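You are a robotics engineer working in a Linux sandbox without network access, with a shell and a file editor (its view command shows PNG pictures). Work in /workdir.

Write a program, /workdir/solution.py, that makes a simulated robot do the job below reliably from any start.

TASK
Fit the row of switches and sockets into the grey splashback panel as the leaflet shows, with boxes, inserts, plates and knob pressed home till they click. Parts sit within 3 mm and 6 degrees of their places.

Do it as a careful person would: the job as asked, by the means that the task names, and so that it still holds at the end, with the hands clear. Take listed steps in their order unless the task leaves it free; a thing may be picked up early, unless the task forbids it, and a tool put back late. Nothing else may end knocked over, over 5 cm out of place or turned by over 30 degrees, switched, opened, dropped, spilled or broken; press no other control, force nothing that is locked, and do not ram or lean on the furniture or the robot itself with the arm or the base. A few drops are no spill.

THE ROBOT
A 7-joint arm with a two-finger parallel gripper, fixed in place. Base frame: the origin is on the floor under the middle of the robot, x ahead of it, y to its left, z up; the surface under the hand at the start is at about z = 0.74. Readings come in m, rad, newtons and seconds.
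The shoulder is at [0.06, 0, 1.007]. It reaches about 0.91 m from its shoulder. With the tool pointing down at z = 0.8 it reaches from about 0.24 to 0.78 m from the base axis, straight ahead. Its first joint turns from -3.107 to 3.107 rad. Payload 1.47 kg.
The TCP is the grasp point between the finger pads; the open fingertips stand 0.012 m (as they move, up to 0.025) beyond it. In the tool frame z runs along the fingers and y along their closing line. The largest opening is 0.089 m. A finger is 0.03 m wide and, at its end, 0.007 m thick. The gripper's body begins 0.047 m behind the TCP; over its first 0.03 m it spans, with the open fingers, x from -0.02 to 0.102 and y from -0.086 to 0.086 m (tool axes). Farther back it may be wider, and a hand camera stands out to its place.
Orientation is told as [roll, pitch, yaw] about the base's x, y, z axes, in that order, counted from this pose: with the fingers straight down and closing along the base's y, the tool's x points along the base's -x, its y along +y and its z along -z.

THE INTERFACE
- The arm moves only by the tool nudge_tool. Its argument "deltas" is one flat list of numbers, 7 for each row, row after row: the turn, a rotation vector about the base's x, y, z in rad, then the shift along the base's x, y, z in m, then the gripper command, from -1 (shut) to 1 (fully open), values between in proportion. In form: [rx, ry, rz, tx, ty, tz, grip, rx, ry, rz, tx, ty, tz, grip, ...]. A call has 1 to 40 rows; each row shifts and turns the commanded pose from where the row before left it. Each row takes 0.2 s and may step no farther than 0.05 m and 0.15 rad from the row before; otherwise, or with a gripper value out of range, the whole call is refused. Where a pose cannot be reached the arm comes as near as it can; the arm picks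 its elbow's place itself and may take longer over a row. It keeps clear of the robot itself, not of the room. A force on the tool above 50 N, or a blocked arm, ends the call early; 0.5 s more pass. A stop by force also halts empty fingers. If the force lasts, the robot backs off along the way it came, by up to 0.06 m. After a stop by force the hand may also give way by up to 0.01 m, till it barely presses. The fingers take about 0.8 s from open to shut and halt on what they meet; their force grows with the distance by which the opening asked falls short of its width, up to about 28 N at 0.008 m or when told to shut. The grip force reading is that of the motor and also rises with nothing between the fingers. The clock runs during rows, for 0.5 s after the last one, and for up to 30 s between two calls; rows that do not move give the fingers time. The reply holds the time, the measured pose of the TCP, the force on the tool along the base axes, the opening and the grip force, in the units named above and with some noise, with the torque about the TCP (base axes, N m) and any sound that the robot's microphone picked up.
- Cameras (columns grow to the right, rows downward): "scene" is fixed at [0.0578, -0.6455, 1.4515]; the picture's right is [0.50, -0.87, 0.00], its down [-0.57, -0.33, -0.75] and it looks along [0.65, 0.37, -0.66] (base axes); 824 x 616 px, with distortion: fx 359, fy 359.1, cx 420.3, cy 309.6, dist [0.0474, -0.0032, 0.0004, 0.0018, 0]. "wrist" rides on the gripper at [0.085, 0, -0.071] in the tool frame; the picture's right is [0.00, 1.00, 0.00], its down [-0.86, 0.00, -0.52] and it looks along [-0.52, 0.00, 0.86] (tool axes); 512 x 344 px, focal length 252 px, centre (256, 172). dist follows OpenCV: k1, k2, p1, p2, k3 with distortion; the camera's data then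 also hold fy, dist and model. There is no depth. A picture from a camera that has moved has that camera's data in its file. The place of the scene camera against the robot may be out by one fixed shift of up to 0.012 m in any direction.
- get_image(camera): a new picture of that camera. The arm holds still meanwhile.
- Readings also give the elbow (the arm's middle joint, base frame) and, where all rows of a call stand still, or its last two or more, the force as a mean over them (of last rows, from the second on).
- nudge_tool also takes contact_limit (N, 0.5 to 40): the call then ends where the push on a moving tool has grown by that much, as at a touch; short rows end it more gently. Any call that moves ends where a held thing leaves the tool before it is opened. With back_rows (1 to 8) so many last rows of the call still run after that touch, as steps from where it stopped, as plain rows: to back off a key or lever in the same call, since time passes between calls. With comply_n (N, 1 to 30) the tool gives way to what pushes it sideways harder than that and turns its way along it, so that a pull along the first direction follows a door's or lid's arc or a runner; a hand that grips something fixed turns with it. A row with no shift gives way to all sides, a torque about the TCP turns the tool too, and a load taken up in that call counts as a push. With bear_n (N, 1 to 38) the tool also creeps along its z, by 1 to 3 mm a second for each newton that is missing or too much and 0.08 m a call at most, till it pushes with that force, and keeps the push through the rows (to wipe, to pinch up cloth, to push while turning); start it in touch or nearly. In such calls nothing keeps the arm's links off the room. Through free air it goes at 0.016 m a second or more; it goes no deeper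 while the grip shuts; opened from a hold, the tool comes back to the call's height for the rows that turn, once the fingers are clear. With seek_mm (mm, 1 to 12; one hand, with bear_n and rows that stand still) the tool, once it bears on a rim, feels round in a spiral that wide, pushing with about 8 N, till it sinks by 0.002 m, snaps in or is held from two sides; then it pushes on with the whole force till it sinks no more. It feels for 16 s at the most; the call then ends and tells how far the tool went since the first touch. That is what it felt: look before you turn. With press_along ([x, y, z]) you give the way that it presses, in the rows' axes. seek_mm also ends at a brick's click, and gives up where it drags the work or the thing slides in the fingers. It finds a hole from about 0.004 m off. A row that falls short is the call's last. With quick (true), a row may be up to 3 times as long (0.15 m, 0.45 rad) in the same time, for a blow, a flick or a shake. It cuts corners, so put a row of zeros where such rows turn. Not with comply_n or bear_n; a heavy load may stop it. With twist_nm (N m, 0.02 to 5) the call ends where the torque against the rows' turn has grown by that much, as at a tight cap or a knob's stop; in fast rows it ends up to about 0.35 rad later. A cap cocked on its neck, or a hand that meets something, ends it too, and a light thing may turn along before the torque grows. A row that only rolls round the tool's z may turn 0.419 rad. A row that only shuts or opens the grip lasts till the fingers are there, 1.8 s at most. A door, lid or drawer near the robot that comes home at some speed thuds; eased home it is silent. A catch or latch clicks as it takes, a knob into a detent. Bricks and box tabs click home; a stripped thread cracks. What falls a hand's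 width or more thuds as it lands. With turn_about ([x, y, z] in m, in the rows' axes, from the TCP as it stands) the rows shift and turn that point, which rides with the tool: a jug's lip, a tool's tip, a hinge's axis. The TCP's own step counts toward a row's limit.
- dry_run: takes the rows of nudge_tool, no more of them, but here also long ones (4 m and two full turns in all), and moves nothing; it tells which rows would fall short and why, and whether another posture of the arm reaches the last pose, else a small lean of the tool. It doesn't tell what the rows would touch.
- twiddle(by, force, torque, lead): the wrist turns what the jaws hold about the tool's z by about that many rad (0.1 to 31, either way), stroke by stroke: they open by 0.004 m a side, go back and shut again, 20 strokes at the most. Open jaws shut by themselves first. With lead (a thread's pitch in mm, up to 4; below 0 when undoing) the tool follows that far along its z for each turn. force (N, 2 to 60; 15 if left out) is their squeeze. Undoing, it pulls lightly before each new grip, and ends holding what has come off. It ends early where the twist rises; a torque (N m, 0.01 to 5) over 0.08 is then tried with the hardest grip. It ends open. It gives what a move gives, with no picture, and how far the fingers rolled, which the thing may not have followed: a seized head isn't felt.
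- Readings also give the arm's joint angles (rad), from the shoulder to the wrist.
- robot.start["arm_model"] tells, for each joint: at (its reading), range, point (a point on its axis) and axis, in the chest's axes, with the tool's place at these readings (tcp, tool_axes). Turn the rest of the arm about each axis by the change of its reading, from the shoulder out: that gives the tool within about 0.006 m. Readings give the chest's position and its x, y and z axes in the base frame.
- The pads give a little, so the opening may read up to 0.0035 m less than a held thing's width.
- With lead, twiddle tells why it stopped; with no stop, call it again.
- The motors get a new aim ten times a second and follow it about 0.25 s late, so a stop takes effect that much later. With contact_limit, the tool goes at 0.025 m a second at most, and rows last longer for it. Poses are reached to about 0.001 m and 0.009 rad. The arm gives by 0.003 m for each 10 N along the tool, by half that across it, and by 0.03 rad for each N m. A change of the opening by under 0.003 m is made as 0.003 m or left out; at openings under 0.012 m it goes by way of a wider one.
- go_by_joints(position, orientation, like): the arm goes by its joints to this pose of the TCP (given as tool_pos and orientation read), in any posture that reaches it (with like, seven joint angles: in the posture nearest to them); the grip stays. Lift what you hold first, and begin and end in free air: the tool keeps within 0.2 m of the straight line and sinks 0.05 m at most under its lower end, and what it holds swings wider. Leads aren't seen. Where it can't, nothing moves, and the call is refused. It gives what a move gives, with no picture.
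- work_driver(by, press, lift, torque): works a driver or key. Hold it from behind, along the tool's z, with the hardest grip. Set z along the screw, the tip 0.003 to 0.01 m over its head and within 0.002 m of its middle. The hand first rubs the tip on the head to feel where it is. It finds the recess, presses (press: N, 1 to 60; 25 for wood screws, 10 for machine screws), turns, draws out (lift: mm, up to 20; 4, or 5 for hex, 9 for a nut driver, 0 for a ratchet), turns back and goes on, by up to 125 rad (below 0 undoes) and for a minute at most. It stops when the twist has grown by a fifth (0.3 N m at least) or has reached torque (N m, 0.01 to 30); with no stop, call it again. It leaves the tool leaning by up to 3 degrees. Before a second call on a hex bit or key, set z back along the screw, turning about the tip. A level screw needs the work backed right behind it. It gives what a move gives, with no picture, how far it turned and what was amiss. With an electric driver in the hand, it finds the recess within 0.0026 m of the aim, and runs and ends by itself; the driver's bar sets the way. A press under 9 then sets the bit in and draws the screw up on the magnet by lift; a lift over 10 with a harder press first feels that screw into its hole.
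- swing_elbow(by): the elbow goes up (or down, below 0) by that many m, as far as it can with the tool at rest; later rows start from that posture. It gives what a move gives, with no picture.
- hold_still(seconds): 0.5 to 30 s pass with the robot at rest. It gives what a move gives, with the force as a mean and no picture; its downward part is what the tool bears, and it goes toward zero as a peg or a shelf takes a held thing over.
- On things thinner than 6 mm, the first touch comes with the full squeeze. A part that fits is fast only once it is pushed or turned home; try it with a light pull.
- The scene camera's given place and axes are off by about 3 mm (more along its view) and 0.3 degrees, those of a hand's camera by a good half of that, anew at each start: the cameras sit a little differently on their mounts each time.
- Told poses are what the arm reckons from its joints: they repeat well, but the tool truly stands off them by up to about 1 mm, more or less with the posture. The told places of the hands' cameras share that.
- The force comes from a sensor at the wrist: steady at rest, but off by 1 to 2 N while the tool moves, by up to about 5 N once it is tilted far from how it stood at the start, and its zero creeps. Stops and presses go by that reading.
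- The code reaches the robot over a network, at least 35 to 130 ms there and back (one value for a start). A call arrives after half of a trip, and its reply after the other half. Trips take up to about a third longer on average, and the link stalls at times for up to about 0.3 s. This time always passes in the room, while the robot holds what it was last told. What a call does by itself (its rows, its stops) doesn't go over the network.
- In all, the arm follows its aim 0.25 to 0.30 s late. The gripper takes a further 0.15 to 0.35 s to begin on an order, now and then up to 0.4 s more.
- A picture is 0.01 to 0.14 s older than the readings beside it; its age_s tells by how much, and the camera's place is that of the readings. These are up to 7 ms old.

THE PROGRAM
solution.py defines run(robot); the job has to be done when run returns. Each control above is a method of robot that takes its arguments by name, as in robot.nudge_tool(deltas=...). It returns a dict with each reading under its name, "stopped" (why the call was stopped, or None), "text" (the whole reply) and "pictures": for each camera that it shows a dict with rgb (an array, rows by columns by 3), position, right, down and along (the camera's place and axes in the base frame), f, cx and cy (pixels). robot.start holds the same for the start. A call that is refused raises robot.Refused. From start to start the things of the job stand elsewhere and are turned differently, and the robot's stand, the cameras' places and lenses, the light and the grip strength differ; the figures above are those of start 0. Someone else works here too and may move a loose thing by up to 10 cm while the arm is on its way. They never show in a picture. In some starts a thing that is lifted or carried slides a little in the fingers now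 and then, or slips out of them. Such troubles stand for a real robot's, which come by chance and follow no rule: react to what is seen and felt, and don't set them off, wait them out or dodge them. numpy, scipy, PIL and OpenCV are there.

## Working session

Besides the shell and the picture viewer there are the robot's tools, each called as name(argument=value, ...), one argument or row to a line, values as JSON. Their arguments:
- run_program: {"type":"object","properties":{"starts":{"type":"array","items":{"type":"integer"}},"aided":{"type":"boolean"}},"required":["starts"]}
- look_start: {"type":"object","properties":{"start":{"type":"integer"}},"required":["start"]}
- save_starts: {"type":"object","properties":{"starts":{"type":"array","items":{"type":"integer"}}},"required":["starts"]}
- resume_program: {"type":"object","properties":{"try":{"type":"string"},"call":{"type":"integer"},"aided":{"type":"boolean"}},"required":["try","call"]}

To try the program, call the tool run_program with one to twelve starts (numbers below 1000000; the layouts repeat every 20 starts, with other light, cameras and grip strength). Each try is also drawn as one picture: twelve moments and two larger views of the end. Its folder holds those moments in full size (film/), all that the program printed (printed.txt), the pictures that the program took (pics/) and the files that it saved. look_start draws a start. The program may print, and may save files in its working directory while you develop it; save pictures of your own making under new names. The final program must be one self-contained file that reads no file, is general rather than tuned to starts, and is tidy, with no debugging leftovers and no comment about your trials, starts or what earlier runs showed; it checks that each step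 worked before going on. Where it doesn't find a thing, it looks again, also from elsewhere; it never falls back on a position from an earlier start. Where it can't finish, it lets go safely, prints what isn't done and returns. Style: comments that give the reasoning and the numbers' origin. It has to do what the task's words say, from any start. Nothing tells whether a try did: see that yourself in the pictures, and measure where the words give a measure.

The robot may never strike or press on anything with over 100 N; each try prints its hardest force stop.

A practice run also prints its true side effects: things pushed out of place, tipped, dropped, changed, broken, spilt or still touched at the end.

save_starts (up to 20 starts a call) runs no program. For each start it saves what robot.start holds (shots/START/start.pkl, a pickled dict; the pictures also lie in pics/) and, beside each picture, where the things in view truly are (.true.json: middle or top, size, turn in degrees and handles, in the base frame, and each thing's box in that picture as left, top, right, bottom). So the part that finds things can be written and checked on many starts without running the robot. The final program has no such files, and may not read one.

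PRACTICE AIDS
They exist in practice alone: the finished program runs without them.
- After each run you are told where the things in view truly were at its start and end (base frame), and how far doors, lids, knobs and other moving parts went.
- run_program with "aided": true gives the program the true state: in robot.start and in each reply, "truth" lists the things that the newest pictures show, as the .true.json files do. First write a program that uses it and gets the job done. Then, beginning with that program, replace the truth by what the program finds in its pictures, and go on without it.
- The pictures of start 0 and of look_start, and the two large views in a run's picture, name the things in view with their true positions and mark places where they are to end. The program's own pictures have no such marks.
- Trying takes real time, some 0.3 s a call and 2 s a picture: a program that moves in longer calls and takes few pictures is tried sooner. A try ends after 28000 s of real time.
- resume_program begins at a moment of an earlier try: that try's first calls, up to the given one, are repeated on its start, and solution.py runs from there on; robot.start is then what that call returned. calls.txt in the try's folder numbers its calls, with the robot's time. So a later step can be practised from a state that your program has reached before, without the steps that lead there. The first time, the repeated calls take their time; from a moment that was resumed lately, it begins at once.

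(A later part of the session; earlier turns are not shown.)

```bash
cd /workdir && cat src/40_bench.py src/50_handle.py
```

```text
# ---------------------------------------------------------------------------------------------
# The bench: what lies where, and how to move the hand over it.
# ---------------------------------------------------------------------------------------------
GROUPS = [[BOX], *[[kind] for kind in INSERTS], [FRAME], PLATES, [KNOB]]    # by shared outline
SURE = 0.7                  # paint splashes on the bench score up to 0.6, parts mostly over 0.8


class Bench:
    def __init__(self, robot):
        self.robot, self.arm = robot, Arm(robot)
        self.gains, self.mount = None, np.zeros(6)
        self.panel = self.leaflet = self.ground = None
        self.loose, self.fitted = [], []
        self.last_seen = {}             # for each kind, where to look first if it goes missing
        self.held = None                # the part in the fingers, in the tool's axes,
        self.hold = 0.0                 # and the opening at which they halted on it
        self.surveys = 0

    def look(self):
        picture = self.robot.get_image(camera="wrist")["pictures"]["wrist"]
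        gains = white_balance([picture]) if self.gains is None else self.gains
        return View(picture, (self.arm.p, self.arm.R), self.arm.opening, gains, self.mount)

    def look_down(self, az, r, height=0.3):
        """A picture with the hand leaning so that the camera, 0.1 m higher, looks straight down."""
        p, R = from_polar(np.array([az, r, TABLE + height, 0.0, -0.5, 0.0]))
        while self.leaflet and self.leaflet.distance(p + self.body() @ R.T).min() < 0.01:
            p = p + 0.02 * UP
        self.travel(p, R)
        return self.look()

    def still_wanted(self, kind):
        return (4 if kind is BOX else 1) - sum(thing.kind is kind for thing in self.fitted)

    def candidates(self, kind):
        return sorted((t for t in self.loose if t.kind is kind), key=lambda t: -t.score)

    def obstacles(self, but=None):
        """All that stands on the bench; of doubtful sightings only as many as there are parts."""
        loose = [thing for group in GROUPS for kind in group
                 for thing in self.candidates(kind)[:self.still_wanted(kind)]]
        return [thing for thing in [self.panel, self.leaflet, *self.fitted, *loose]
                if thing is not None and thing is not but]

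    def clearance(self, points, obstacles):
        return min(thing.distance(points).min() for thing in obstacles)

    def body(self):
        points, held = hand_points(self.arm.opening), self.held
        return np.vstack([points, held.corners(), held.corners(held.kind.height)]) if held else points

    def route(self, p, R, bulge):
        """Poses along an arc to p, R, drawn in by `bulge`, each as low as clears what is under
        it.  An empty hand stays above all loose parts, in case one has been moved."""
        start, end, body = to_polar(*self.arm.aim), to_polar(p, R), self.body()
        change = np.abs(end - start)
        length = np.hypot(change[0] * max(start[1], end[1]), change[1]) + 2 * bulge
        turn = np.linalg.norm(change[3:5]) + abs((end - start)[[0, 5]].sum())
        n = int(max(length / (0.035 if self.held is None else 0.02), turn / 0.13)) + 1
        stations = np.linspace(start, end, n + 1)
        stations[:, 1] -= bulge * np.sin(np.linspace(0, np.pi, n + 1))
        poses = [from_polar(c) for c in stations]
        points = np.array([q + body @ axes.T for q, axes in poses])
        floor = np.full(points.shape[:2], TABLE + (0.075 if self.held is None else 0.045))
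        for thing in self.obstacles(but=self.leaflet):
            near = flat_distance(thing.local(points), thing.kind.half) < 0.03
            floor[near] = np.maximum(floor[near], thing.p[2] + thing.kind.height + 0.012)
        heights = stations[:, 2] + np.maximum((floor - points[..., 2]).max(1), 0)
        apart = np.abs(np.subtract.outer(np.arange(n + 1), np.arange(n + 1)))
        heights = (heights - 0.015 * apart).max(1)          # climb ahead of what is high
        return [(at_height(q, z), axes) for (q, axes), z in zip(poses, heights)]

    def travel(self, p, R):
        """Up, over and down to p, R, keeping off the leaflet."""
        if self.held is None and self.arm.wound:
            self.arm.unwind()
        body = self.body()

        def room(route):
            points = np.array([q + body @ axes.T for q, axes in route[1:-1] or route])
            return self.leaflet.distance(points).min() if self.leaflet else 1.0

        routes = [self.route(p, R, 0.0)]
        for bulge in (0.03, 0.07, 0.12):
            if room(routes[-1]) < 0.015:
                routes.append(self.route(p, R, bulge))
        arrived = self.arm.follow(max(routes, key=room) + [(p, R)])
        self.check_hold()
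        if not arrived:
            raise Trouble("the arm was stopped on its way")

    def check_hold(self):
        arm = self.arm
        if self.held is None or abs(arm.opening - self.hold) < 0.0055:
            return
        arm.wait(1.0)
        if 0.003 < arm.opening < self.hold:
            # The fingers have caught it again, at some thinner place higher up.
            self.held.p, self.hold = self.held.p + 0.025 * UP, arm.opening
            raise Trouble(f"the {self.held.kind.name} has slid down in the fingers")
        thing, self.held = self.held.moved(arm.p, arm.R), None
        self.last_seen[thing.kind.face_up] = thing.p
        arm.rise(0.03)
        log('DROP at', self.panel.local(thing.p) * 1e3)
        raise Trouble(f"the {thing.kind.name} has slipped out of the fingers")

    def measure_panel(self):
        """Finds the panel and the leaflet, and calibrates the camera on the panel."""
        arm = self.arm
        arm.unwind()
        ahead = azimuth(arm.p)
        for r, turn in product((0.5, 0.6, 0.42), (0.0, -0.4, 0.4, -0.8, 0.8, -1.2, 1.2, -1.6, 1.6)):
            self.panel = find_panel(self.look_down(ahead + turn, r))
            if self.panel:
                break
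        else:
            raise Trouble("the panel is not to be seen")
        for r in (0.55, 0.62, 0.68):
            view = self.look_down(azimuth(self.panel.p), r)
            panel = self.panel = find_panel(view) or self.panel
            self.leaflet = find_leaflet(view, panel)
            if self.leaflet:
                break

        # Views from three sides part the mount's errors from the panel's place; one that leans
        # and one from nearer by part its shift from its turn.
        back, views = panel.yaw + np.pi / 2, []
        for turn, lean, distance in ((0.0, 0.35, 0.25), (1.57, 0.0, 0.27), (0.0, 0.0, 0.27),
                                     (-1.57, 0.0, 0.27), (0.0, 0.0, 0.2)):
            R = tool_axes(back + turn, lean)
            p = panel.p + PANEL_HEIGHT * UP - R @ (distance * CAMERA_ALONG + CAMERA_AT)
            if reachable(p, R):
                self.travel(p, R)
                views.append(self.look())

        # A light touch on the board gives its height as the arm reckons it.
        arm.set_opening(0.0)
        self.travel(panel.world([0.0, -0.052, PANEL_HEIGHT + 0.012 + tip_length(0.0)]),
                    tool_axes(back))
        if arm.feel_down(0.02) or abs(arm.tip_height - TABLE - PANEL_HEIGHT) > 0.005:
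            raise Trouble("the panel is not where it was seen")
        panel.p[2] = arm.tip_height - PANEL_HEIGHT
        arm.rise(0.02)
        self.mount = calibrate(views, panel)
        self.gains = white_balance([view.picture for view in views])

    def survey(self):
        """Looks over the whole bench, each time from other places."""
        self.arm.set_opening(MAX_OPENING)
        turns = azimuth(self.panel.p) + 0.42 * np.arange(-2, 3) + (0, 0.2, -0.2)[self.surveys % 3]
        self.surveys += 1
        for r, azimuths in ((0.36, turns[::2]), (0.52, turns[::-1]), (0.66, turns)):
            for az in azimuths:
                view = self.look_down(az, r)
                self.notice(view, view.at, 0.36)
        if self.ground is None:         # wherever a part has lain there is bench to put one on
            self.ground = Delaunay(np.vstack([t.corners() if t is self.panel else t.p
                                              for t in self.obstacles(but=self.leaflet)])[:, :2])

    def off_ground(self, points):
        return self.ground.find_simplex(points[..., :2]) < 0

    def look_around(self, p):
        self.arm.set_opening(MAX_OPENING)
        return self.notice(self.look_down(azimuth(p), np.clip(radius(p), 0.36, 0.68)), p, 0.2)

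    def notice(self, view, centre, span):
        """Brings the list of loose parts up to date round `centre`; gives those seen now."""
        seen = [thing for group in GROUPS if any(map(self.still_wanted, group))
                for thing in view.find(group, centre, span, self.panel.p[2], [self.panel])
                if self.still_wanted(thing.kind) and thing.score > 0.35
                and not (self.leaflet and self.leaflet.distance(thing.p) < 0)]
        for old in self.loose:
            # What is not found again where it should be in plain sight becomes doubtful.
            if (np.abs(old.p - centre)[:2].max() < span - 0.04
                    and view.sees(old.corners(old.kind.height), [self.panel]).all()):
                old.match *= 0.6
        for thing in sorted(seen, key=lambda t: -t.score):
            clash = [old for old in self.loose
                     if min(old.distance(thing.p), thing.distance(old.p)) < 0.005]
            if all(old.score < thing.score + 0.3 * (old.kind is thing.kind) for old in clash):
                # A doubtful sighting does not rule out a part of another kind.
                gone = [old for old in clash if old.kind is thing.kind or thing.score > SURE]
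                self.loose = [old for old in self.loose if old not in gone] + [thing]
                if thing.score > SURE:
                    self.last_seen[thing.kind] = thing.p
        self.loose = [thing for thing in self.loose if thing.score > 0.15]
        return [thing for thing in seen if thing in self.loose]


# ---------------------------------------------------------------------------------------------
# Gripping.  A part is fitted from an upright grip.  One that lies out of reach of that, or too
# near something else, is first taken with a leaning or off-centre grip and laid on a free spot.
# ---------------------------------------------------------------------------------------------
HOVER = 0.09                # the last look at a part is from this far above its grip
TURNING = -0.5              # gripped with this lean, camera down, a part can be stood on its edge
Grasp = namedtuple("Grasp", "p R width opening upright inside")


class Handler(Bench):
    def fitting_axes(self, held, goal):
        """The tool's axes that bring a held part to `goal`, the least twisted of those in reach."""
        if held.kind.round:
            level = rot(np.cross(held.R[:, 2], -UP))        # undoes a tilt in the fingers
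            options = [tool_axes(self.panel.yaw + np.pi / 2) @ level]
        else:
            options = [goal.R @ rot_z(2 * np.pi * way / held.kind.ways) @ held.R.T
                       for way in range(held.kind.ways)]
        options = [(abs(to_polar(goal.p, R)[5]), R) for R in options]
        twist, R = min(options, key=lambda option: option[0])
        return R if twist < TWIST_LIMIT - 0.3 else None

    def grip_pose(self, thing, width, heading, lean, shift):
        """Where the pads cover the part's middle (moved by `shift`) with their lowest corner at
        the height that the kind allows.  Heading and lean count in the part's own axes."""
        kind, R = thing.kind, tool_axes(heading, lean)
        low = kind.fit.tips if lean == 0 or kind in INSERTS else kind.fit.tips / 2 + 0.001
        depth = kind.outlines[-1 if kind.face_down else 0].top - low
        slope, side = np.tan(abs(lean)) + 1e-6, 1.0 if lean >= 0 else -1.0
        inward = (min(depth / slope, 0.03 * np.cos(lean)) - depth * slope) / 2
        corner = (shift - side * inward) * unit(heading) + low * UP
        return thing.world(corner - R @ [-side * 0.015, 0.0, tip_length(width)]), thing.R @ R

    def grips(self, thing, upright):
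        """The grips to choose from: width, heading, skew from square, lean and shift."""
        kind, width = thing.kind, thing.kind.fit.width
        if kind.round:
            headings = azimuth(thing.p) - thing.yaw + np.arange(-11, 12) / 4
            skews, shifts = [0.0], [0.0, 0.007, -0.007]
        else:
            headings = np.arange(np.pi / 2, 2.4 * np.pi, kind.repeats)
            skews, shifts = [0.0, 0.15, -0.15, 0.3, -0.3], [0.0, 0.007, -0.007, 0.014, -0.014]
        if upright:
            return product([BOX_HOLD if kind is BOX else width], headings, [0.0], [0.0],
                           shifts[:1 if kind is BOX else 3])
        grips = list(product([width], headings, skews, np.arange(-5, 8) * 0.14, shifts))
        if kind.face_up is FRAME:       # where its middle bar is not free, the jaws just span it
            grips += product([0.0824], [0.0, np.pi], [0.0], [0.0], [0.0])
        return grips

    def plan_grasp(self, thing, goal=None):
        """The best free grip on a part, or None; without a `goal`, one just to move it."""
        kind = thing.kind
        obstacles = [o for o in self.obstacles(but=thing) if o.distance(thing.p) < 0.25]
        for upright in (True, False) if goal else (False,):
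            best, least, inside = None, np.inf, upright and kind is BOX
            for width, heading, skew, lean, shift in self.grips(thing, upright):
                p, R = self.grip_pose(thing, width, heading + skew, lean, shift)
                if inside:
                    p = thing.world((kind.fit.pad + tip_length(BOX_ENTRY)) * UP)
                cost = (2 * np.arccos(min(-R[2, 2], 1.0)) + 4 * abs(skew) + 60 * abs(shift)
                        + 0.2 * abs(to_polar(p, R)[5]) + 4 * (kind.face_down and lean > TURNING)
                        + 2 * (width > kind.fit.width))
                if cost > least or not (reachable(p, R) and reachable(p + 0.07 * UP, R)):
                    continue
                if upright:
                    fitting = self.fitting_axes(thing.seen_from(p, R), goal)
                    if fitting is None:
                        continue
                    cost += 0.2 * abs(to_polar(goal.p, fitting)[5])
                if goal:    # the part should not be hidden behind the panel in the last look at it
                    cost += 1.5 * np.mean(screened(thing.corners(), p + HOVER * UP + R @ CAMERA_AT,
                                                   self.panel))
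                for play in [0.0] if inside else [0.016, 0.008]:
                    opening = min(width + play, MAX_OPENING)
                    points = p + hand_points(opening) @ R.T
                    room = min([0.012] + [o.distance(points).min() for o in obstacles])
                    total = cost + 120 * (0.012 - room) + 75 * (0.016 - play)
                    if (room > 0.002 and total < least and points[:, 2].min() > TABLE - 0.004
                            and points[-40:, 2].min() > TABLE + 0.012):
                        least = total
                        best = Grasp(p, R, width, BOX_ENTRY if inside else opening, upright, inside)
            if best:
                return best
        return None

    def drag(self, path, heading, turn=0.0):
        """Drags a part along `path`, which lies on its top, with the shut fingers."""
        arm = self.arm
        arm.set_opening(0.0)
        self.travel(path[0] + (0.062 + tip_length(0.0)) * UP, tool_axes(heading - turn / 2))
        if not arm.feel_down(0.07, step=0.004) and abs(arm.tip_height - path[0][2]) < 0.009:
            arm.bear([np.zeros(6)] * 2 + [np.r_[turn * UP / len(path), step]
                                          for step in np.diff(path, axis=0)], 4.0)
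        arm.rise(0.065, step=0.02)

    def make_room(self, thing):
        """Drags a part that cannot be gripped where it lies a little way into the open."""
        obstacles, top = self.obstacles(but=thing), thing.kind.outlines[0].top * UP
        ways = [np.linspace(0, 0.04, 11)[:, None] * unit(a) for a in np.arange(0, 2 * np.pi, 0.3)]

        def merit(way):
            room = [self.clearance(thing.corners() + shift, obstacles) for shift in way[1:]]
            return min(room) + room[-1] - 0.1 * self.off_ground(thing.p + way[-1])

        way = max(ways, key=merit)
        self.drag(thing.p + top + way, azimuth(thing.p))
        thing.p = thing.p + way[-1]

    def approach(self, thing, goal):
        """Goes over a part and looks at it again, until the grip suits what is seen.  Gives the
        part and the grip, or None if it is not there."""
        grasp = self.plan_grasp(thing, goal)
        for _ in range(4):
            if grasp is None:
                self.make_room(thing)
                self.look_around(thing.p)
                return None
            self.arm.set_opening(MAX_OPENING)
            self.travel(grasp.p + HOVER * UP, grasp.R)
            seen = [t for t in self.notice(self.look(), thing.p, 0.16) if t.kind is thing.kind]
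            if not seen:
                self.loose = [t for t in self.loose if t is not thing]
                return None
            thing = max(seen, key=lambda t: t.score - 3 * np.linalg.norm(t.p - thing.p))
            last, grasp = grasp, self.plan_grasp(thing, goal)
            if grasp and thing.score > 0.62 and np.linalg.norm(grasp.p - last.p) < 0.03:
                return thing, grasp
        self.loose.remove(thing)
        return None

    def grip(self, thing, grasp):
        """Lowers the fingers round or into the part, moves them onto it and checks the hold."""
        arm, name = self.arm, thing.kind.name
        arm.set_opening(grasp.opening)
        self.travel(grasp.p + 0.055 * (UP - grasp.R[2, 1] * grasp.R[:, 1]), grasp.R)
        if arm.line(grasp.p + 0.003 * grasp.inside * UP, step=0.005, contact_limit=6.0):
            if grasp.inside:
                arm.feel_down(0.006, step=0.002)
        if arm.p[2] > grasp.p[2] + 0.002:
            arm.rise(0.05)
            raise Trouble(f"the fingers met something on their way to the {name}")
        arm.set_opening(BOX_SPREAD if grasp.inside else 0.0)
        if abs(arm.opening - grasp.width) > 0.005:
            arm.set_opening(grasp.opening if grasp.inside else max(grasp.opening, arm.opening + 0.006))
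            arm.rise(0.05)
            raise Trouble(f"the fingers did not take the {name} as they should")
        self.loose = [t for t in self.loose if t is not thing]
        # The fingers centre the part and square it up.
        held = thing.seen_from(arm.p, arm.R)
        held.p[1] = 0.0
        if grasp.inside:
            held.p[0] = 0.0
        if not thing.kind.round:
            side = max(*held.R.T[:2], *-held.R.T[:2], key=lambda axis: axis[1])
            held.R = rot(np.cross(side, [0.0, 1.0, 0.0])) @ held.R
        self.held, self.hold = held, arm.opening

    def let_go(self):
        """Takes the fingers off the part and draws them back; gives the part."""
        arm = self.arm
        thing, self.held = self.held.moved(arm.p, arm.R), None
        inside = thing.kind is BOX and self.hold < 0.05
        arm.set_opening(BOX_ENTRY if inside else min(arm.opening + 0.008, MAX_OPENING))
        arm.line(arm.aim[0] - (0.045 if inside else 0.03) * arm.aim[1][:, 2], step=0.01)
        return thing

    def set_down(self, stances):
        """Lowers the held part onto the nearest spot with room round it for an upright grip, and
        gives that spot.  `stances` are the tool's axes to choose from, as if straight ahead."""
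        arm, held, obstacles, body = self.arm, self.held, self.obstacles(), self.body()
        half, here = np.ones(2) * held.kind.half, held.moved(arm.p, arm.R).p
        spine = (half[0] - half[1]) * np.linspace(-1, 1, 7)[:, None]    # for the long frame
        spots = ground_grid(self.panel.p, 0.7, 0.02, self.panel.p[2]).reshape(-1, 3)
        options = [(spot, rot_z(azimuth(spot)) @ stance) for spot in spots[~self.off_ground(spots)]
                   if radius(spot) < 0.69 for stance in stances]
        lines = np.array([spot + spine * at_height(R[:, 1], 0.0) for spot, R in options])
        room = np.min([o.distance(lines) for o in obstacles], (0, 2)) - half[1]
        cost = (np.linalg.norm(lines[:, 3] - here, axis=1) - 8 * np.minimum(room, 0.055)
                + 0.001 * (np.arange(len(options)) % len(stances)))
        cost[(room < 0.01) | self.off_ground(lines[:, 1:-1]).any(1)] = np.inf
        taken = []
        for i in np.argsort(cost)[:np.isfinite(cost).sum()]:
            spot, R = options[i]
            p = at_height(spot - R @ held.p, spot[2] - (body @ R[2]).min())
            if (not (reachable(p, R) and reachable(p + 0.07 * UP, R))
                    or self.clearance(p + body @ R.T, obstacles) < 0.008
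                    or any(np.linalg.norm(spot - other) < 0.09 for other in taken)):
                continue
            self.travel(p + 0.055 * UP, R)
            if arm.feel_down(0.045, step=0.005):
                arm.feel_down(0.04, limit=3.0)
            self.check_hold()
            log('  level', (arm.p[2] - p[2]) * 1e3)
            if arm.p[2] < p[2] + 0.008 or len(taken) == 3:
                self.last_seen[held.kind.face_up] = spot
                return spot
            taken.append(spot)          # it has landed on something
            arm.rise(0.02)
        raise Missing(f"there is no free spot for the {held.kind.name}")

    def lay_aside(self):
        """Puts the held part down level on a free spot.  One that is face down is stood on its
        edge instead, with the hand leaning sideways, and then pushed over onto its back."""
        arm, kind, up = self.arm, self.held.kind, self.held.R[:, 2]
        lean = np.arctan2(up[0], -up[2])
        turning = kind.face_down and lean < TURNING
        twists = [1.57, -1.57, 1.0, -1.0, 2.1, -2.1]
        if not turning:
            twists = [to_polar(*arm.aim)[5], 0.0, 0.4, -0.4, 0.8, -0.8, 1.2, -1.2, 1.57]
        spot = self.set_down([tool_axes(twist, lean + turning * np.pi / 2) for twist in twists])
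        thing = self.let_go()
        if turning:
            heading = np.arctan2(arm.R[1, 2], arm.R[0, 2])      # that is where its face looks
            top = spot + (2 * np.min(kind.half) - 0.014 + tip_length(0.0)) * UP
            arm.rise(0.08)
            arm.set_opening(0.0)
            self.travel(top + 0.04 * unit(heading) + 0.06 * UP, tool_axes(heading))
            arm.follow([(top + way * unit(heading), arm.aim[1]) for way in (0.04, -0.05)],
                       step=0.008)
            arm.rise(0.04)
        elif not kind.face_down:
            self.take_as_found(Thing(kind, spot, rot_z(thing.yaw)))

    def take_as_found(self, thing):
        thing.match = thing.likeness = thing.visible = 1.0
        self.loose.append(thing)

    def find_stray(self, kind, place):
        """Looks from three sides for a part that has fallen or been knocked near `place`, at any
        slant and either side up; gives it, or None."""
        self.arm.set_opening(MAX_OPENING)
        az, r = azimuth(place), radius(place)
        views = [self.look_down(az + aside / r, np.clip(r + out, 0.33, 0.68))
                 for aside, out in ((0.13, -0.1), (0.0, 0.03), (-0.13, -0.1))]
        for view in views:
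            self.notice(view, place, 0.2)
            if self.leaflet:
                view.clear *= 1 - view.patch(self.leaflet.world(
                    [(x, y, 0.0) for x in (-0.215, 0.215) for y in (-0.152, 0.15)]))
        if any(t.score > 0.85 for t in self.candidates(kind)):
            return None                 # it plainly lies flat and face up
        known = [t for t in self.obstacles()
                 if t not in self.loose or (t.kind is not kind and t.score > SURE)]
        guesses = [thing for shape in (kind, FACE_DOWN.get(kind)) if shape
                   for thing in rough_poses(views, shape, place, known)]
        stray = best_fit(views, guesses, [self.panel])
        if stray is None:
            return None
        # From close by it shows better which side is up.
        az, r = azimuth(stray.p), radius(stray.p)
        views = [self.look_down(az + aside / r, np.clip(r - 0.06, 0.3, 0.68), stray.p[2] - TABLE + 0.14)
                 for aside in (0.06, -0.06)]
        guesses = either_side_up(stray) + [t for t in guesses if stray.distance(t.p) < 0.01]
        self.loose = [t for t in self.loose if t in known or stray.distance(t.p) > 0.01]
        return best_fit(views, guesses, [self.panel])

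    def astray(self, kind):
        """Whether a part that has been seen is no longer known to lie flat and face up."""
        return kind in self.last_seen and not any(t.score > SURE for t in self.candidates(kind))

    def rescue(self, kind, goal=None):
        """Looks for a part where it was last seen.  Gives the part and a grip, or None if it is
        not there or now counts among the loose parts again."""
        stray, bench = self.find_stray(kind, self.last_seen.pop(kind)), self.panel.p[2]
        log('rescue', kind.name, stray and (stray.kind.name, round(stray.score, 2), self.panel.local(stray.p) * 1e3, np.degrees(np.arccos(stray.R[2, 2])), _err(stray)))
        if stray is None:
            return None
        if stray.kind is kind and stray.R[2, 2] > 0.99 and stray.p[2] < bench + 0.004:
            self.take_as_found(Thing(kind, at_height(stray.p, bench), rot_z(stray.yaw)))
            return None
        self.last_seen[kind] = stray.p
        grasp = self.plan_grasp(stray, None if stray.kind.face_down else goal)
        log('  grasp', grasp and (to_polar(grasp.p, grasp.R), grasp.opening * 1e3, grasp.upright))
        if grasp is None:
            self.make_room(stray)
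        return grasp and (stray, grasp)

    def fetch(self, goal):
        """Ends with a part of the goal's kind in an upright grip."""
        kind, surveys = goal.kind, 0
        for _ in range(16):
            candidates = self.candidates(kind)[:self.still_wanted(kind)]
            if self.astray(kind):
                found = self.rescue(kind, goal)
            elif candidates:
                # Of the boxes, take the one nearest to the robot: that makes room for the others.
                found = self.approach(min(candidates, key=lambda t: radius(t.p) - t.score), goal)
            elif surveys < 2:
                surveys += 1
                found = self.survey()
            else:
                break
            if found:
                self.grip(*found)
                if found[1].upright:
                    return
                self.lay_aside()
        raise Missing(f"the {kind.name} is not to be found")
```

```bash
cd /workdir && cat src/55_cavity.py src/60_fit.py; cat tmp/dev.py tmp/mk.sh tmp/e45.py
```

```text
# ---------------------------------------------------------------------------------------------
# A plate may lie under the board, between the battens.  The open hand does not pass a hole, so
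# the shut fingers drag the plate against the far batten and tip it up there, like a coin in a
# corner, till its edge stands in the hole and can be pinched.  Poses are told in the hole's
# cross-section: y toward that batten, z up from the bench, lean of the fingertips toward it.
# ---------------------------------------------------------------------------------------------
BATTEN = 0.047              # from the row's middle to a batten's inner face
FINGER = 0.0055             # a fingertip's thickness at its rounded end
PINCH = 0.018               # how far the fingers reach over the edge of a pinched plate
SCOPE = 0.014               # how far shut fingers on a plate can go from the hole's middle


def raised_edge(angle, thickness):
    """The middle of the free edge of a plate that is tipped up in the batten's corner."""
    along, across = np.array([-np.cos(angle), np.sin(angle)]), np.array([np.sin(angle), np.cos(angle)])
    return [BATTEN - thickness * np.sin(angle), 0.0] + 0.055 * along + thickness / 2 * across


class Retriever(Handler):
    def view_into(self, hole):
        """A picture from straight above a hole, of which only the inside counts."""
        R = tool_axes(hole.yaw + np.pi / 2, 0.35)
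        self.arm.set_opening(MAX_OPENING)
        self.travel(hole.world([0.0, -0.012, 0.185]) - R @ CAMERA_AT, R)
        view = self.look()
        for z in (0.045, PANEL_HEIGHT):
            rim = hole.world([at_height(0.0322 * unit(a), z) for a in np.arange(0, 2 * np.pi, 0.1)])
            view.clear *= view.patch(rim)
        return view

    def plate_under(self, hole):
        """The plate that lies under a hole, or None.  The rim hides much of it, so it counts as
        there if nearly all of its outline that does show lies on edges."""
        view = self.view_into(hole)
        if view.colour_class(BOX.colour).sum() > 0.15 * view.clear.sum():
            raise Missing("a box lies under the board, and its flange is wider than the holes")
        rough = view.fit(view.place_near(PLATES[-1], hole.p, np.arange(0, np.pi / 2, 0.06), 0.038))
        plate = view.identify(rough, PLATES)
        log('  under', plate.kind.name, plate.match, plate.visible, plate.likeness, hole.local(plate.p) * 1e3, _err(plate) if plate.match > 0.5 else '')
        return plate if plate.match > 0.75 * np.clip(plate.visible / 0.6, 0.6, 1.0) else None

    def hole_pose(self, hole, point, lean, aside=0.0):
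        """The pose with the spot `aside` from the fingertips' middle, toward the batten, at y, z."""
        R = tool_axes(hole.yaw, lean, hole.yaw + np.pi / 2)
        return hole.world([0.0, *point]) + aside * R[:, 1] - tip_length(0.0) * R[:, 2], R

    def line_up(self, hole, plate):
        """Drags the plate a step toward its place against the batten; tells whether it was there
        already.  Twisted on the spot it would stay behind the fingers; while it slides to and fro
        it turns along easily."""
        q, askew = hole.local(plate.p)[:2], wrap(plate.yaw - hole.yaw, np.pi / 2)
        square = abs(q[0]) < 0.004 and abs(askew) < 0.08
        if square and q[1] > BATTEN - 0.0275 - 0.0045:
            return True
        # It is squared up first, and only then pushed against the batten, with some to spare.
        shift = np.array([-1.1 * q[0], (0.023 if square else 0.008) - q[1]])
        sways = int(abs(askew) / 0.25 + 0.75)
        share = np.linspace(0, 1, 8 + 8 * sways)
        start = np.clip(np.clip(q, -SCOPE - shift, SCOPE - shift), -SCOPE, SCOPE)
        path = (start + np.outer(share, shift)
                + np.outer(np.sin(2 * np.pi * sways * share), [0.005, 0.0]))
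        self.drag(hole.world(np.c_[np.clip(path, -SCOPE, SCOPE), np.full(len(path), 0.013)]),
                  hole.yaw + np.pi / 2, -askew)
        return False

    def arc(self, hole, thickness, first, last, rows, aside=FINGER):
        """Poses on the rising edge, between two stances of (plate's slope, lean) in degrees."""
        return [self.hole_pose(hole, raised_edge(angle, thickness), lean, aside)
                for angle, lean in np.radians(np.linspace(first, last, rows + 1))]

    def push_up(self, hole, thickness, first, last, rows, force):
        """Follows an arc while pushing along the plate; tells whether the plate still resists."""
        arm, poses = self.arm, self.arc(hole, thickness, first, last, rows)
        slope = max(np.radians(first[0] + last[0]) / 2 - 0.1, 0.0)
        if not arm.bear([np.r_[turn_between(a[1], b[1]), b[0] - a[0]] for a, b in zip(poses, poses[1:])],
                        force, hole.R @ [0.0, np.cos(slope), -np.sin(slope)]):
            return False
        corner = hole.local(arm.p + arm.R @ [0.0, -FINGER, tip_length(0.0)])[1:]
        gap, angle = min((np.linalg.norm(corner - raised_edge(a, thickness)), a) for a in np.arange(0, 1.2, 0.01))
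        log('   arc', last, corner * 1e3, 'gap %.1f angle %.0f' % (gap * 1e3, np.degrees(angle)), hole.R.T @ arm.force)
        return gap < 0.004 and np.linalg.norm(arm.force) > force / 2

    def tip_up(self, hole, thickness):
        """Tips the plate up by its near edge; tells whether it still stands against the fingers."""
        arm = self.arm
        arm.set_opening(0.0)
        self.travel(*self.hole_pose(hole, (0.0, 0.08), -0.14))
        arm.follow([self.hole_pose(hole, (-0.013, 0.04), -0.14),
                    self.hole_pose(hole, (-0.021, 0.024), -0.14)], step=0.012)
        for y, step in ((-0.021, 0.003), (-0.0165, 0.001)):
            arm.line(*self.hole_pose(hole, (y, thickness - 0.0045), -0.14), step=step,
                     contact_limit=4.0)
        arm.feel_down(0.006, step=0.001)    # a shoulder of the finger lands on the plate's top
        if (arm.tip_height > hole.p[2] + thickness - 0.003
                or not self.push_up(hole, thickness, (0, -8), (0, -8), 4, 8.0)
                or not self.push_up(hole, thickness, (0, -8), (18, -6), 8, 8.0)):
            return False
        _st(self, "pushed")
        # Near 28 degrees the plate can jump in its corner, and shut fingers would take that as a
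        # blow.  Opened, the far finger folds on its spring instead: it pushes with just 3 N.  The
        # hand keeps bearing while they open, or the plate falls.
        arm.ask_opening(0.016)
        arm.bear([np.zeros(6)] * 4, 4.0, hole.R @ [0.0, np.cos(0.25), -np.sin(0.25)])
        arm.wait(0.4); _st(self, 'soft')
        arm.follow(self.arc(hole, thickness, (18, -6), (19, -5), 1, 0.003)[1:]
                   + self.arc(hole, thickness, (28, -2), (44, 4), 2, 0.003)); _st(self, 'past')
        ok = arm.follow(self.arc(hole, thickness, (45, 8), (49, 26), 4, 0.003)); _st(self, 'leant')
        return ok

    def pinch(self, hole, thickness):
        """From the tipped-up plate to a pinch on its faces; tells whether that holds it.  The far
        finger stays on the edge while the near one swings in under it, 4 mm deep.  Opening wider
        then takes the far finger off, and the plate falls onto the near one."""
        arm, foot = self.arm, np.array([BATTEN - 0.77 * thickness, 0.0])
        # 0.7 rad is as far as the hand can lean over the board.
        arm.follow([self.hole_pose(hole, foot + (-0.031, 0.0445), 0.7),
                    self.hole_pose(hole, foot + (-0.0285, 0.0453), 0.7)], step=0.003); _st(self, 'leaned')
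        arm.set_opening(0.026); _st(self, 'released')
        arm.set_opening(thickness + 0.007)
        arm.line(*self.hole_pose(hole, foot + (-0.0258, 0.0422), 0.52), step=0.003); _st(self, 'back')
        arm.line(arm.aim[0] + 0.008 * arm.aim[1][:, 2], step=0.002, contact_limit=4.0); _st(self, 'advanced')
        arm.set_opening(0.0); _st(self, 'closed')
        return abs(arm.opening - thickness) < 0.004

    def draw_out(self, hole, kind):
        """Draws the pinched plate out along itself; tells whether it came."""
        arm, thickness = self.arm, kind.outlines[0].top
        clear = arm.aim[0] + hole.R @ [0.0, -0.005, 0.004]
        free = arm.follow([(clear, arm.aim[1]), (clear - 0.065 * arm.aim[1][:, 2], arm.aim[1])],
                          step=0.005, contact_limit=8.0); _st(self, 'drawn')
        if not free or abs(arm.opening - thickness) > 0.004:
            return False
        self.held = Thing(kind, [0.0, -thickness / 2, tip_length(thickness) + 0.0275 - PINCH],
                          np.array([[-1.0, 0.0, 0.0], [0.0, 0.0, 1.0], [0.0, 1.0, 0.0]]))
        self.hold = arm.opening
        return True

    def lay_flat(self):
        """Stands the pinched plate on its far edge, with the hand leaning as far as is safe; the
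        lower finger then lets the near edge down and slips out from under it."""
        arm, lean = self.arm, 0.8
        arm.rise(0.01)
        spot = self.set_down([tool_axes(twist, lean, twist + np.pi / 2) for twist in (0.0, -0.6)])
        self.held = None; _st(self, 'down')
        arm.set_opening(self.hold + 0.012)
        back = -at_height(arm.R[:, 2], 0.0) / np.sin(lean)
        low = arm.aim[0] + 0.018 * back - (arm.tip_height - spot[2] - 0.021) * UP
        arm.follow([(low, arm.aim[1]), (low + 0.015 * back, arm.aim[1])], step=0.004); _st(self, 'out')
        arm.rise(0.03)
        self.look_around(spot)

    def back_out(self):
        """Lets the plate fall back and takes the fingers out of the hole."""
        arm = self.arm
        self.held, arm.aim = None, (arm.p, arm.R)
        if arm.opening > 0.003:
            arm.set_opening(arm.opening + 0.005)
        arm.line(arm.p - 0.03 * arm.R[:, 2], step=0.006)
        arm.set_opening(0.0)
        arm.rise(0.04)

    def clear_cavity(self):
        """Brings out what lies under the board, before the boxes shut the holes for good."""
        holes = [Thing(PANEL, self.panel.world([x, 0.0, 0.0]), self.panel.R) for x in SLOTS]
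        for _ in range(50):
            for kind in filter(self.astray, PLATES):    # one that fell may lie in the way
                found = self.rescue(kind)
                if found:
                    self.grip(*found)
                    self.lay_aside()
            plate = next(filter(None, map(self.plate_under, holes)), None)
            if plate is None:
                return
            holes.sort(key=lambda other: np.linalg.norm(other.p - plate.p))
            hole, thickness = holes[0], plate.kind.outlines[0].top
            if not self.line_up(hole, plate):
                continue
            _snap(self, 'tip_up')
            if (self.tip_up(hole, thickness) and self.pinch(hole, thickness)
                    and self.draw_out(hole, plate.kind)):
                log('ATTEMPT drawn')
                self.lay_flat()
            else:
                log('ATTEMPT failed')
                self.back_out()
        raise Missing(f"the {plate.kind.name} lies under the board and does not come out")
# ---------------------------------------------------------------------------------------------
# Fitting.
# ---------------------------------------------------------------------------------------------
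# The leaflet's steps in order, with each part's place in the row from left to right.
STEPS = [*[(BOX, x) for x in SLOTS], *zip(INSERTS, SLOTS), (FRAME, 0.0), *zip(PLATES, SLOTS),
         (KNOB, SLOTS[1])]


class Fitter(Retriever):
    def measure_held(self, goal):
        """Looks at the part in the fingers, in front of the row so that it stands out."""
        arm, kind = self.arm, self.held.kind
        held = Thing(CLOSE_UP.get(kind, kind), self.held.p, self.held.R)
        R = self.fitting_axes(held, goal)
        self.travel(goal.world([0.0, -0.09, 0.1 - kind.fit.seat]) - R @ held.p, R)
        view = self.look()
        view.show_between_fingers()

        def fitted(guess, shifts, turns, reaches):
            freedom = np.r_[np.abs(held.R.T) @ shifts, np.abs(held.R.T) @ turns]
            return view.fit(guess.moved(arm.p, arm.R), freedom, reaches=reaches)

        # Mostly it sits as it was gripped; else it has slid along the pads or turned between them.
        # The knob's disc does not show a slant clearly enough to go by.
        best = fitted(held, [0.0015, 0.0003, 0.0003], [0.005] * 3, (5, 4, 2.5, 1.5, 1.5))
        enough, pivot = best.match + 0.15, tip_length(arm.opening) * UP
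        for slid, pitch in product((0.0, 0.004), (0.0,) if kind.round else (0.0, 0.12, -0.12)):
            if best.match > 0.72:
                break
            guess = Thing(held.kind, held.p + slid * UP - pivot, held.R).moved(pivot, rot([0, pitch, 0]))
            thing = fitted(guess, [0.002, 0.0004, 0.0015], [0.01, 0.005 if kind.round else 0.04, 0.01],
                           (9, 6, 4, 2.5, 1.5, 1.5))
            if thing.match > max(best.match, enough):
                best = thing
        log('  match', best.match, enough - 0.15)
        if best.match > 0.45:
            self.held = Thing(kind, best.p, best.R).seen_from(arm.p, arm.R)
        return best.match > 0.45

    def lower_in(self, goal, spread):
        """Lowers the held part into its place; tells whether it went in.  The clearances are
        about 0.5 mm, and a push sideways would tip the part or unseat the one below.  So where
        it lands on the rim it is lifted and tried, lightly, at the next spot of a spiral."""
        arm, fit = self.arm, goal.kind.fit
        R = self.fitting_axes(self.held, goal)
        seated = goal.p - R @ self.held.p
        above = seated + (fit.rim + 0.002 - fit.seat) * UP

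        def level():
            return arm.p[2] - seated[2] + fit.seat

        self.travel(above, R)
        arm.settle(above, R)
        for n in range(1, 8):
            # After a touch the arm aims at where it was pushed to: going on follows a chamfer.
            before = np.inf
            while fit.release + 0.001 < level() < before - 0.0007:
                before = level()
                if before > fit.rim - 0.008:
                    arm.feel_down(before - max(fit.release, fit.rim - 0.01), step=0.001)
                else:
                    arm.feel_down(before - fit.release, limit=5.0, step=0.002)
                try:
                    self.check_hold()
                except Trouble:
                    if self.held:
                        raise
                    return True         # it fell right over its place: a touch will tell how it lies
                log('   try', n, (goal.local(self.held.moved(arm.p, arm.R).p) + fit.seat * UP) * 1e3, turn_between(R, arm.R)[2] * 1e3)
            if level() < fit.caught:
                return True
            arm.follow([(at_height(arm.p, above[2]), arm.R),
                        (above + spread * np.sqrt(n / 6) * unit(2.4 * n), R)], step=0.01)
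        arm.rise(0.01)
        return False

    def touch(self, pad, high):
        """Feels how far the face under the fingertips stands above `pad`.  A part that stands
        more than `high` has caught on an edge: it is rubbed about until it drops."""
        arm = self.arm
        arm.feel_down(arm.tip_height - pad[2] + 0.005, step=0.001 if self.held else 0.003)
        for radius in (0.002, 0.003, 0.0045):
            log('  touch', (arm.tip_height - pad[2]) * 1e3)
            if arm.tip_height - pad[2] < high:
                break
            arm.rub(radius)
        return arm.tip_height - pad[2]

    def press_home(self, goal):
        """Presses on the part's middle, harder step by step, until it has clicked and so has
        anything under it that came loose.  Gives how high it then stands above its seat, and
        whether that is home: unlatched, a part stands 1.3 mm higher."""
        arm, fit = self.arm, goal.kind.fit
        wanted, before = sum(thing.kind is not FRAME for thing in {*self.fitted, goal}), arm.clicks
        pad = goal.world([0.0, 0.0, fit.pad])
        clear = goal.p[2] + goal.kind.height + 0.012
        if self.held is None:           # in a held box the fingertips are on its floor already
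            arm.rise(max(clear - arm.tip_height, 0.0))
            arm.set_opening(fit.spread)
            R = tool_axes(arm.heading)  # upright: a finger's corner would press off the middle
            arm.follow([(at_height(pad, arm.p[2]), R),
                        (pad + (0.012 + tip_length(fit.spread)) * UP, R)], step=0.01)
        proud = self.touch(pad, 0.005 if self.held else 0.003)
        if -0.003 < proud < 0.008:
            proud = arm.press((22.0, 30.0, 38.0), lambda: arm.clicks >= wanted) - pad[2]
        log('  proud', proud * 1e3, arm.clicks, wanted)
        if self.held is None:
            arm.rise(max(clear - arm.tip_height, 0.0))
        return proud, abs(proud) < (0.002 if arm.clicks >= min(wanted, before + 1) else 0.0006)

    def settle_frame(self, goal):
        """The frame has no catch: it drops over the inserts' metal plates, or else rests 4 mm
        higher on them.  Feels its ends in turn; tells whether both are down."""
        arm, down = self.arm, []
        arm.set_opening(0.0)
        for x in (-0.141, 0.141) * 3:
            pad = goal.world([x, 0.0, FRAME.height])
            self.travel(pad + (0.016 + tip_length(0.0)) * UP, tool_axes(goal.yaw + np.pi / 2))
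            down.append(abs(self.touch(pad, 0.0014)) < 0.0014)
            arm.rise(0.015)
            if down[-2:] == [True, True]:
                return True
        return False

    def take_back(self, goal, proud):
        """Lifts a part that has not gone home off its place, to start afresh with it."""
        thing = Thing(goal.kind, goal.p + proud * UP, goal.R)
        width = goal.kind.fit.width
        p, R = self.grip_pose(thing, width, self.arm.heading - goal.yaw, 0.0, 0.0)
        self.grip(thing, Grasp(p, R, width, width + 0.009, True, False))
        self.arm.rise(0.02, step=0.004)

    def fit_part(self, goal):
        kind = goal.kind
        self.fetch(goal)
        # A part may slide in the fingers at any time, so it is measured anew for each search.
        for spread in (0.001, 0.0014, 0.002):
            if kind is not BOX:
                self.measure_held(goal)
            if self.lower_in(goal, spread):
                break
        else:
            raise Trouble(f"the {kind.name} does not go in")
        if self.held and kind is not BOX:
            self.let_go()
        if kind is FRAME:
            if not self.settle_frame(goal):
                raise Missing("the cover frame does not go down over the inserts")
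        else:
            for _ in range(2):
                proud, home = self.press_home(goal)
                if home:
                    break
            else:
                if self.held is None:
                    self.take_back(goal, proud)
                raise Trouble(f"the {kind.name} did not click home")
            if self.held:
                self.let_go()
        self.fitted.append(goal)

    def persist(self, step, *args):
        """Does a step, and starts it afresh whenever it goes wrong in a way that may be mended."""
        for _ in range(8):
            try:
                if self.held:
                    self.lay_aside()
                return step(*args)
            except Missing:
                raise
            except Trouble as trouble:
                print(trouble)
        raise Missing("giving up after eight attempts")

    def press_again(self):
        """Where a catch was heard to let go and not to take again, presses all of the row."""
        for goal in self.fitted[-len(PLATES) - 1:]:
            if self.arm.clicks < len(STEPS) - 1 and goal.kind is not PLATES[1]:
                self.travel(goal.p + 0.07 * UP, tool_axes(goal.yaw + np.pi / 2))
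                self.press_home(goal)

    def do_job(self):
        if self.panel is None:
            self.persist(self.measure_panel)
            self.persist(self.survey)
            self.persist(self.clear_cavity)
        for kind, x in STEPS[len(self.fitted):]:
            self.persist(self.fit_part,
                         Thing(kind, self.panel.world([x, 0.0, kind.fit.seat]), self.panel.R))
        self.persist(self.press_again)

    def withdraw(self):
        """Puts down whatever is still held and lifts the hand clear."""
        arm = self.arm
        arm.wait(0.2)
        try:
            if self.held:
                self.lay_aside()
        except Trouble:
            if self.held:
                arm.feel_down(arm.tip_height - TABLE)
                self.let_go()
        arm.rise(max(TABLE + 0.2 - arm.p[2], 0.0))
        arm.set_opening(MAX_OPENING)


def run(robot):
    fitter = Fitter(robot)
    try:
        fitter.do_job()
    except (Trouble, robot.Refused) as trouble:
        print(trouble)
    fitter.withdraw()
    left = [kind.name for kind, _ in STEPS[len(fitter.fitted):]]
    print("Not fitted: " + ", ".join(left) if left else "All parts are fitted.")

# ------------------------------------------------------------------ dev harness
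import pickle,time,traceback,functools
np.set_printoptions(precision=1,suppress=True,linewidth=200)
_L=open('log.txt','w'); _D={'n':0,'calls':0,'truth':None,'job':None,'t':0}
def _f(x):
    if isinstance(x,(float,np.floating)): return '%.4f'%x
    return str(x)
def log(*a): print('[%d|%.0f]'%(_D['calls'],_D['t']),*map(_f,a),file=_L,flush=True)
_print=print
def print(*a,**k):
    _print(*a,**k)
    if 'file' not in k: log('PRINT',*a)
class _Robot:
    def __init__(s,r): s._r=r; s.start=r.start; s.Refused=r.Refused
    def __getattr__(s,name):
        f=getattr(s._r,name)
        def g(**k):
            r=f(**k); _D['calls']+=1; _D['t']=r.get('t',_D['t'])
            if 'truth' in r: _D['truth']=r['truth']
            st=r.get('stopped')
            if st and 'changed by as much' not in st: log('STOPPED',name,st[:230])
            if r.get('heard') and r['heard']!='snap': log('heard',r['heard'])
            if 'short' in r['text'] and not st: log('TEXT',r['text'].split('chest axes')[-1].split('\n',1)[-1][:400].replace('\n',' / '))
            if name=='get_image':
                j=_D['job']; _D['n']+=1; a=j.arm; who=[f.name for f in traceback.extract_stack()[:-1] if f.name not in('look','w','look_down')][-1]
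                pickle.dump(dict(pic=r['pictures'][k['camera']],truth=r.get('truth'),reply={k:v for k,v in a.reply.items() if k not in('truth','pictures')},tag=who,mount=j.mount,gains=j.gains,panel=j.panel and (j.panel.p,j.panel.R),held=j.held and (j.held.kind.name,j.held.p,j.held.R),fitted=[(t.kind.name,t.p) for t in j.fitted]),open('d_%03d_%s.pkl'%(_D['n'],who),'wb'))
            return r
        return g
def _true(thing):
    key=thing.kind.face_up.name.split(); T=[t for t in _D['truth'] or [] if key[0] in t['name'] and key[-1] in t['name']]
    if not T: return None
    return min(T,key=lambda t:np.linalg.norm(t['centre']-thing.p))
def _err(thing):
    t=_true(thing)
    if t is None: return 'no truth'
    e=np.array(t['centre'])-thing.world([0,0,thing.kind.height/2])
    return 'true-est %s yaw %.1f tilt %s'%(_D['job'].panel.R.T@e*1e3,0 if thing.kind.round else np.degrees(wrap(np.radians(t['yaw'])-thing.yaw,2*np.pi/thing.kind.ways)),t['tilt'])
def _after(cls,name,fn):
    f=getattr(cls,name)
    def w(self,*a,**k):
        t0=time.time(); before=self.held if hasattr(self,'held') else None
        try: r=f(self,*a,**k)
        except Trouble as e: log('TROUBLE in',name,e); raise
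        fn(self,r,a,before,time.time()-t0); return r
    setattr(cls,name,w)
def _mp(s,r,a,b,dt):
    log('panel',s.panel.p*1e3,'yaw',s.panel.yaw,'mount',s.mount*1e3,'gains',np.round(s.gains,3)*100,'%.0fs'%dt)
_after(Fitter,'measure_panel',_mp)
def _sv(s,r,a,b,dt):
    log('survey %.0fs'%dt,[(t.kind.name[:5],round(float(t.score),2)) for t in s.loose])
_after(Fitter,'survey',_sv)
def _ap(s,r,a,b,dt):
    if not r: log('approach',a[0].kind.name,'NOT THERE'); return
    t,g=r; c=to_polar(g.p,g.R)
    log('approach #%d'%_D['n'],t.kind.name,'score %.2f'%t.score,_err(t),'r %.2f lean %.2f twist %.2f'%(c[1],np.hypot(c[3],c[4]),c[5]),'open %.0f'%(g.opening*1e3),'upright' if g.upright else 'RELOCATE','%.1fs'%dt)
_after(Fitter,'approach',_ap)
_after(Fitter,'grip',lambda s,r,a,b,dt:log('  grip %.1f'%(s.arm.opening*1e3),'F',s.arm.force,'q',np.array(s.arm.reply['joint angles'])))
def _mh(s,r,a,b,dt):
    t=s.held.moved(s.arm.p,s.arm.R)
    log('  held #%d'%_D['n'],r,'shift',(s.held.p-b.p)*1e3,'turn',turn_between(b.R,s.held.R)*1e3,_err(t),'open %.1f'%(s.arm.opening*1e3))
_after(Fitter,'measure_held',_mh)
def _li(s,r,a,b,dt):
    t=(s.held or b).moved(s.arm.p,s.arm.R); log('  lower',r,a[0].local(t.p)*1e3,'F',s.arm.force)
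_after(Fitter,'lower_in',_li)
_after(Fitter,'press_home',lambda s,r,a,b,dt:log('  pressed',_err(a[0])))
_after(Fitter,'set_down',lambda s,r,a,b,dt:log('  set down at',s.panel.local(r)*1e3,'polar',to_polar(s.arm.p,s.arm.R),'q',np.array(s.arm.reply['joint angles']),'F',s.arm.force))
import io,os
_KINDS={k.name:k for k in [BOX,FRAME,KNOB,PANEL,LEAFLET,*INSERTS,*PLATES,*FACE_DOWN.values()]}
def _pack(x):
    if isinstance(x,Thing): return ('THING',x.kind.name,{k:_pack(v) for k,v in x.__dict__.items() if k!='kind'})
    if isinstance(x,list): return [_pack(y) for y in x]
    if isinstance(x,dict): return {k.name:v for k,v in x.items()}
    return x
def _unpack(x):
    if isinstance(x,tuple) and len(x)==3 and isinstance(x[0],str) and x[0]=='THING':
        t=Thing(_KINDS[x[1]],np.zeros(3),np.eye(3)); t.__dict__.update({k:_unpack(v) for k,v in x[2].items()}); return t
    if isinstance(x,list): return [_unpack(y) for y in x]
    if isinstance(x,dict): return {_KINDS[k]:v for k,v in x.items()}
    return x
def _snap(s,why):
    n=_D['calls']; pickle.dump(({k:_pack(v) for k,v in s.__dict__.items() if k not in('robot','arm')},s.arm.aim,s.arm.grip,s.arm.clicks),open('s_%04d.pkl'%n,'wb')); log('SNAP',n,why)
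def _before(cls,name,fn):
    f=getattr(cls,name)
    def w(self,*a,**k): fn(self,a); return f(self,*a,**k)
    setattr(cls,name,w)
_before(Fitter,'fit_part',lambda s,a:_snap(s,'fit_part '+a[0].kind.name))
_RESUME=None
def _st(*a): pass
_init=Fitter.__init__
def _i(s,robot):
    _D['job']=s; _init(s,robot)
    if _RESUME:
        import glob
        st,s.arm.aim,s.arm.grip,*c=pickle.load(open(glob.glob('/workdir/runs/%s*/s_%04d.pkl'%_RESUME)[0],'rb')); s.arm.clicks=c[0] if c else sum(f[1]!='cover frame' for f in st['fitted'])
        s.__dict__.update({k:_unpack(v) for k,v in st.items()}); _D['calls']=_RESUME[1]
Fitter.__init__=_i
_run=run
def run(robot):
    t0=time.time()
    try: _run(_Robot(robot))
    except Exception: log(traceback.format_exc()); raise
    j=_D['job']; bad=[]
    if j.panel: j.look_down(azimuth(j.panel.p),radius(j.panel.p))
    if _D['truth']:
        L=[t for t in _D['truth'] if t['name']=='leaflet']
        if L and j.leaflet: log('leaflet est-true',j.panel.R.T@(j.leaflet.p-L[0]['centre'])*1e3,'yaw',np.degrees(wrap(j.leaflet.yaw-np.radians(L[0]['yaw']),np.pi)))
        for step in [STEPS[8:]]:
            for kind,x in step:
                g=Thing(kind,j.panel.world([x,0,kind.fit.seat]),j.panel.R); t=_true(g); log('final',kind.name,_err(g),t and t['foot_top_z'])
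                if t is None or np.linalg.norm(t['centre']-g.world([0,0,kind.height/2]))>0.0026 or t['tilt']>1 or (not kind.round and abs(wrap(np.radians(t['yaw'])-g.yaw,2*np.pi/kind.ways))>.05): bad.append(kind.name)
    log('RESULT','fitted',len(j.fitted),'clicks',j.arm.clicks,'bad',bad,'real %.0fs'%(time.time()-t0))
#!/bin/bash
# usage: mk.sh [-r RUN CALL] [experiment.py ...] -> solution.py = library + harness (+ experiment)
cd /workdir
cat src/[0-8]*.py tmp/dev.py > solution.py
if [ "$1" = "-r" ]; then echo "_RESUME=('$2',$3)" >> solution.py; shift 3; fi
if [ $# -gt 0 ]; then cat "$@" >> solution.py; fi
python3 -c "import ast;ast.parse(open('/workdir/solution.py').read())"
_rng=np.random.default_rng(_SEED); _S={'arm':0}
_travel=Fitter.travel; _send=Arm.send
def _tr(s,p,R):
    who=traceback.extract_stack()[-2].name
    _S['go']=s.held is not None and _S['arm'] and who==_S['who']
    try: return _travel(s,p,R)
    finally: _S['go']=False
def _se(arm,rows,**o):
    if not _S.get('go'): return _send(arm,rows,**o)
    _S['go']=False; _S['arm']=0; j=_D['job']; n=min(len(rows),38)
    k=int(_rng.integers(min(5,n),n+1)) if _rng.random()<0.6 else int(min(n,_rng.integers(5,9)))
    rows=rows[:k]+[np.zeros(6)]; g=2*(j.hold+0.006)/MAX_OPENING-1; log('FORCED DROP',j.held.kind.name,_S['who'],k,n)
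    arm.read(arm.robot.nudge_tool(deltas=[float(v) for i,r in enumerate(rows) for v in (*r,g if i>=len(rows)-3 else -1.0)]))
    arm.grip=g; arm.aim=arm.p,arm.R; _send(arm,[np.zeros(6)]*3); arm.grip=-1.0; _send(arm,[np.zeros(6)]); return False
Fitter.travel=_tr; Arm.send=_se
_fp=Fitter.fit_part
def _f2(s,goal):
    if _S.get('last') is not goal and goal.kind is not BOX:
        _S.update(last=goal,arm=1,who='measure_held' if _rng.random()<0.6 else 'lower_in')
    return _fp(s,goal)
Fitter.fit_part=_f2
```

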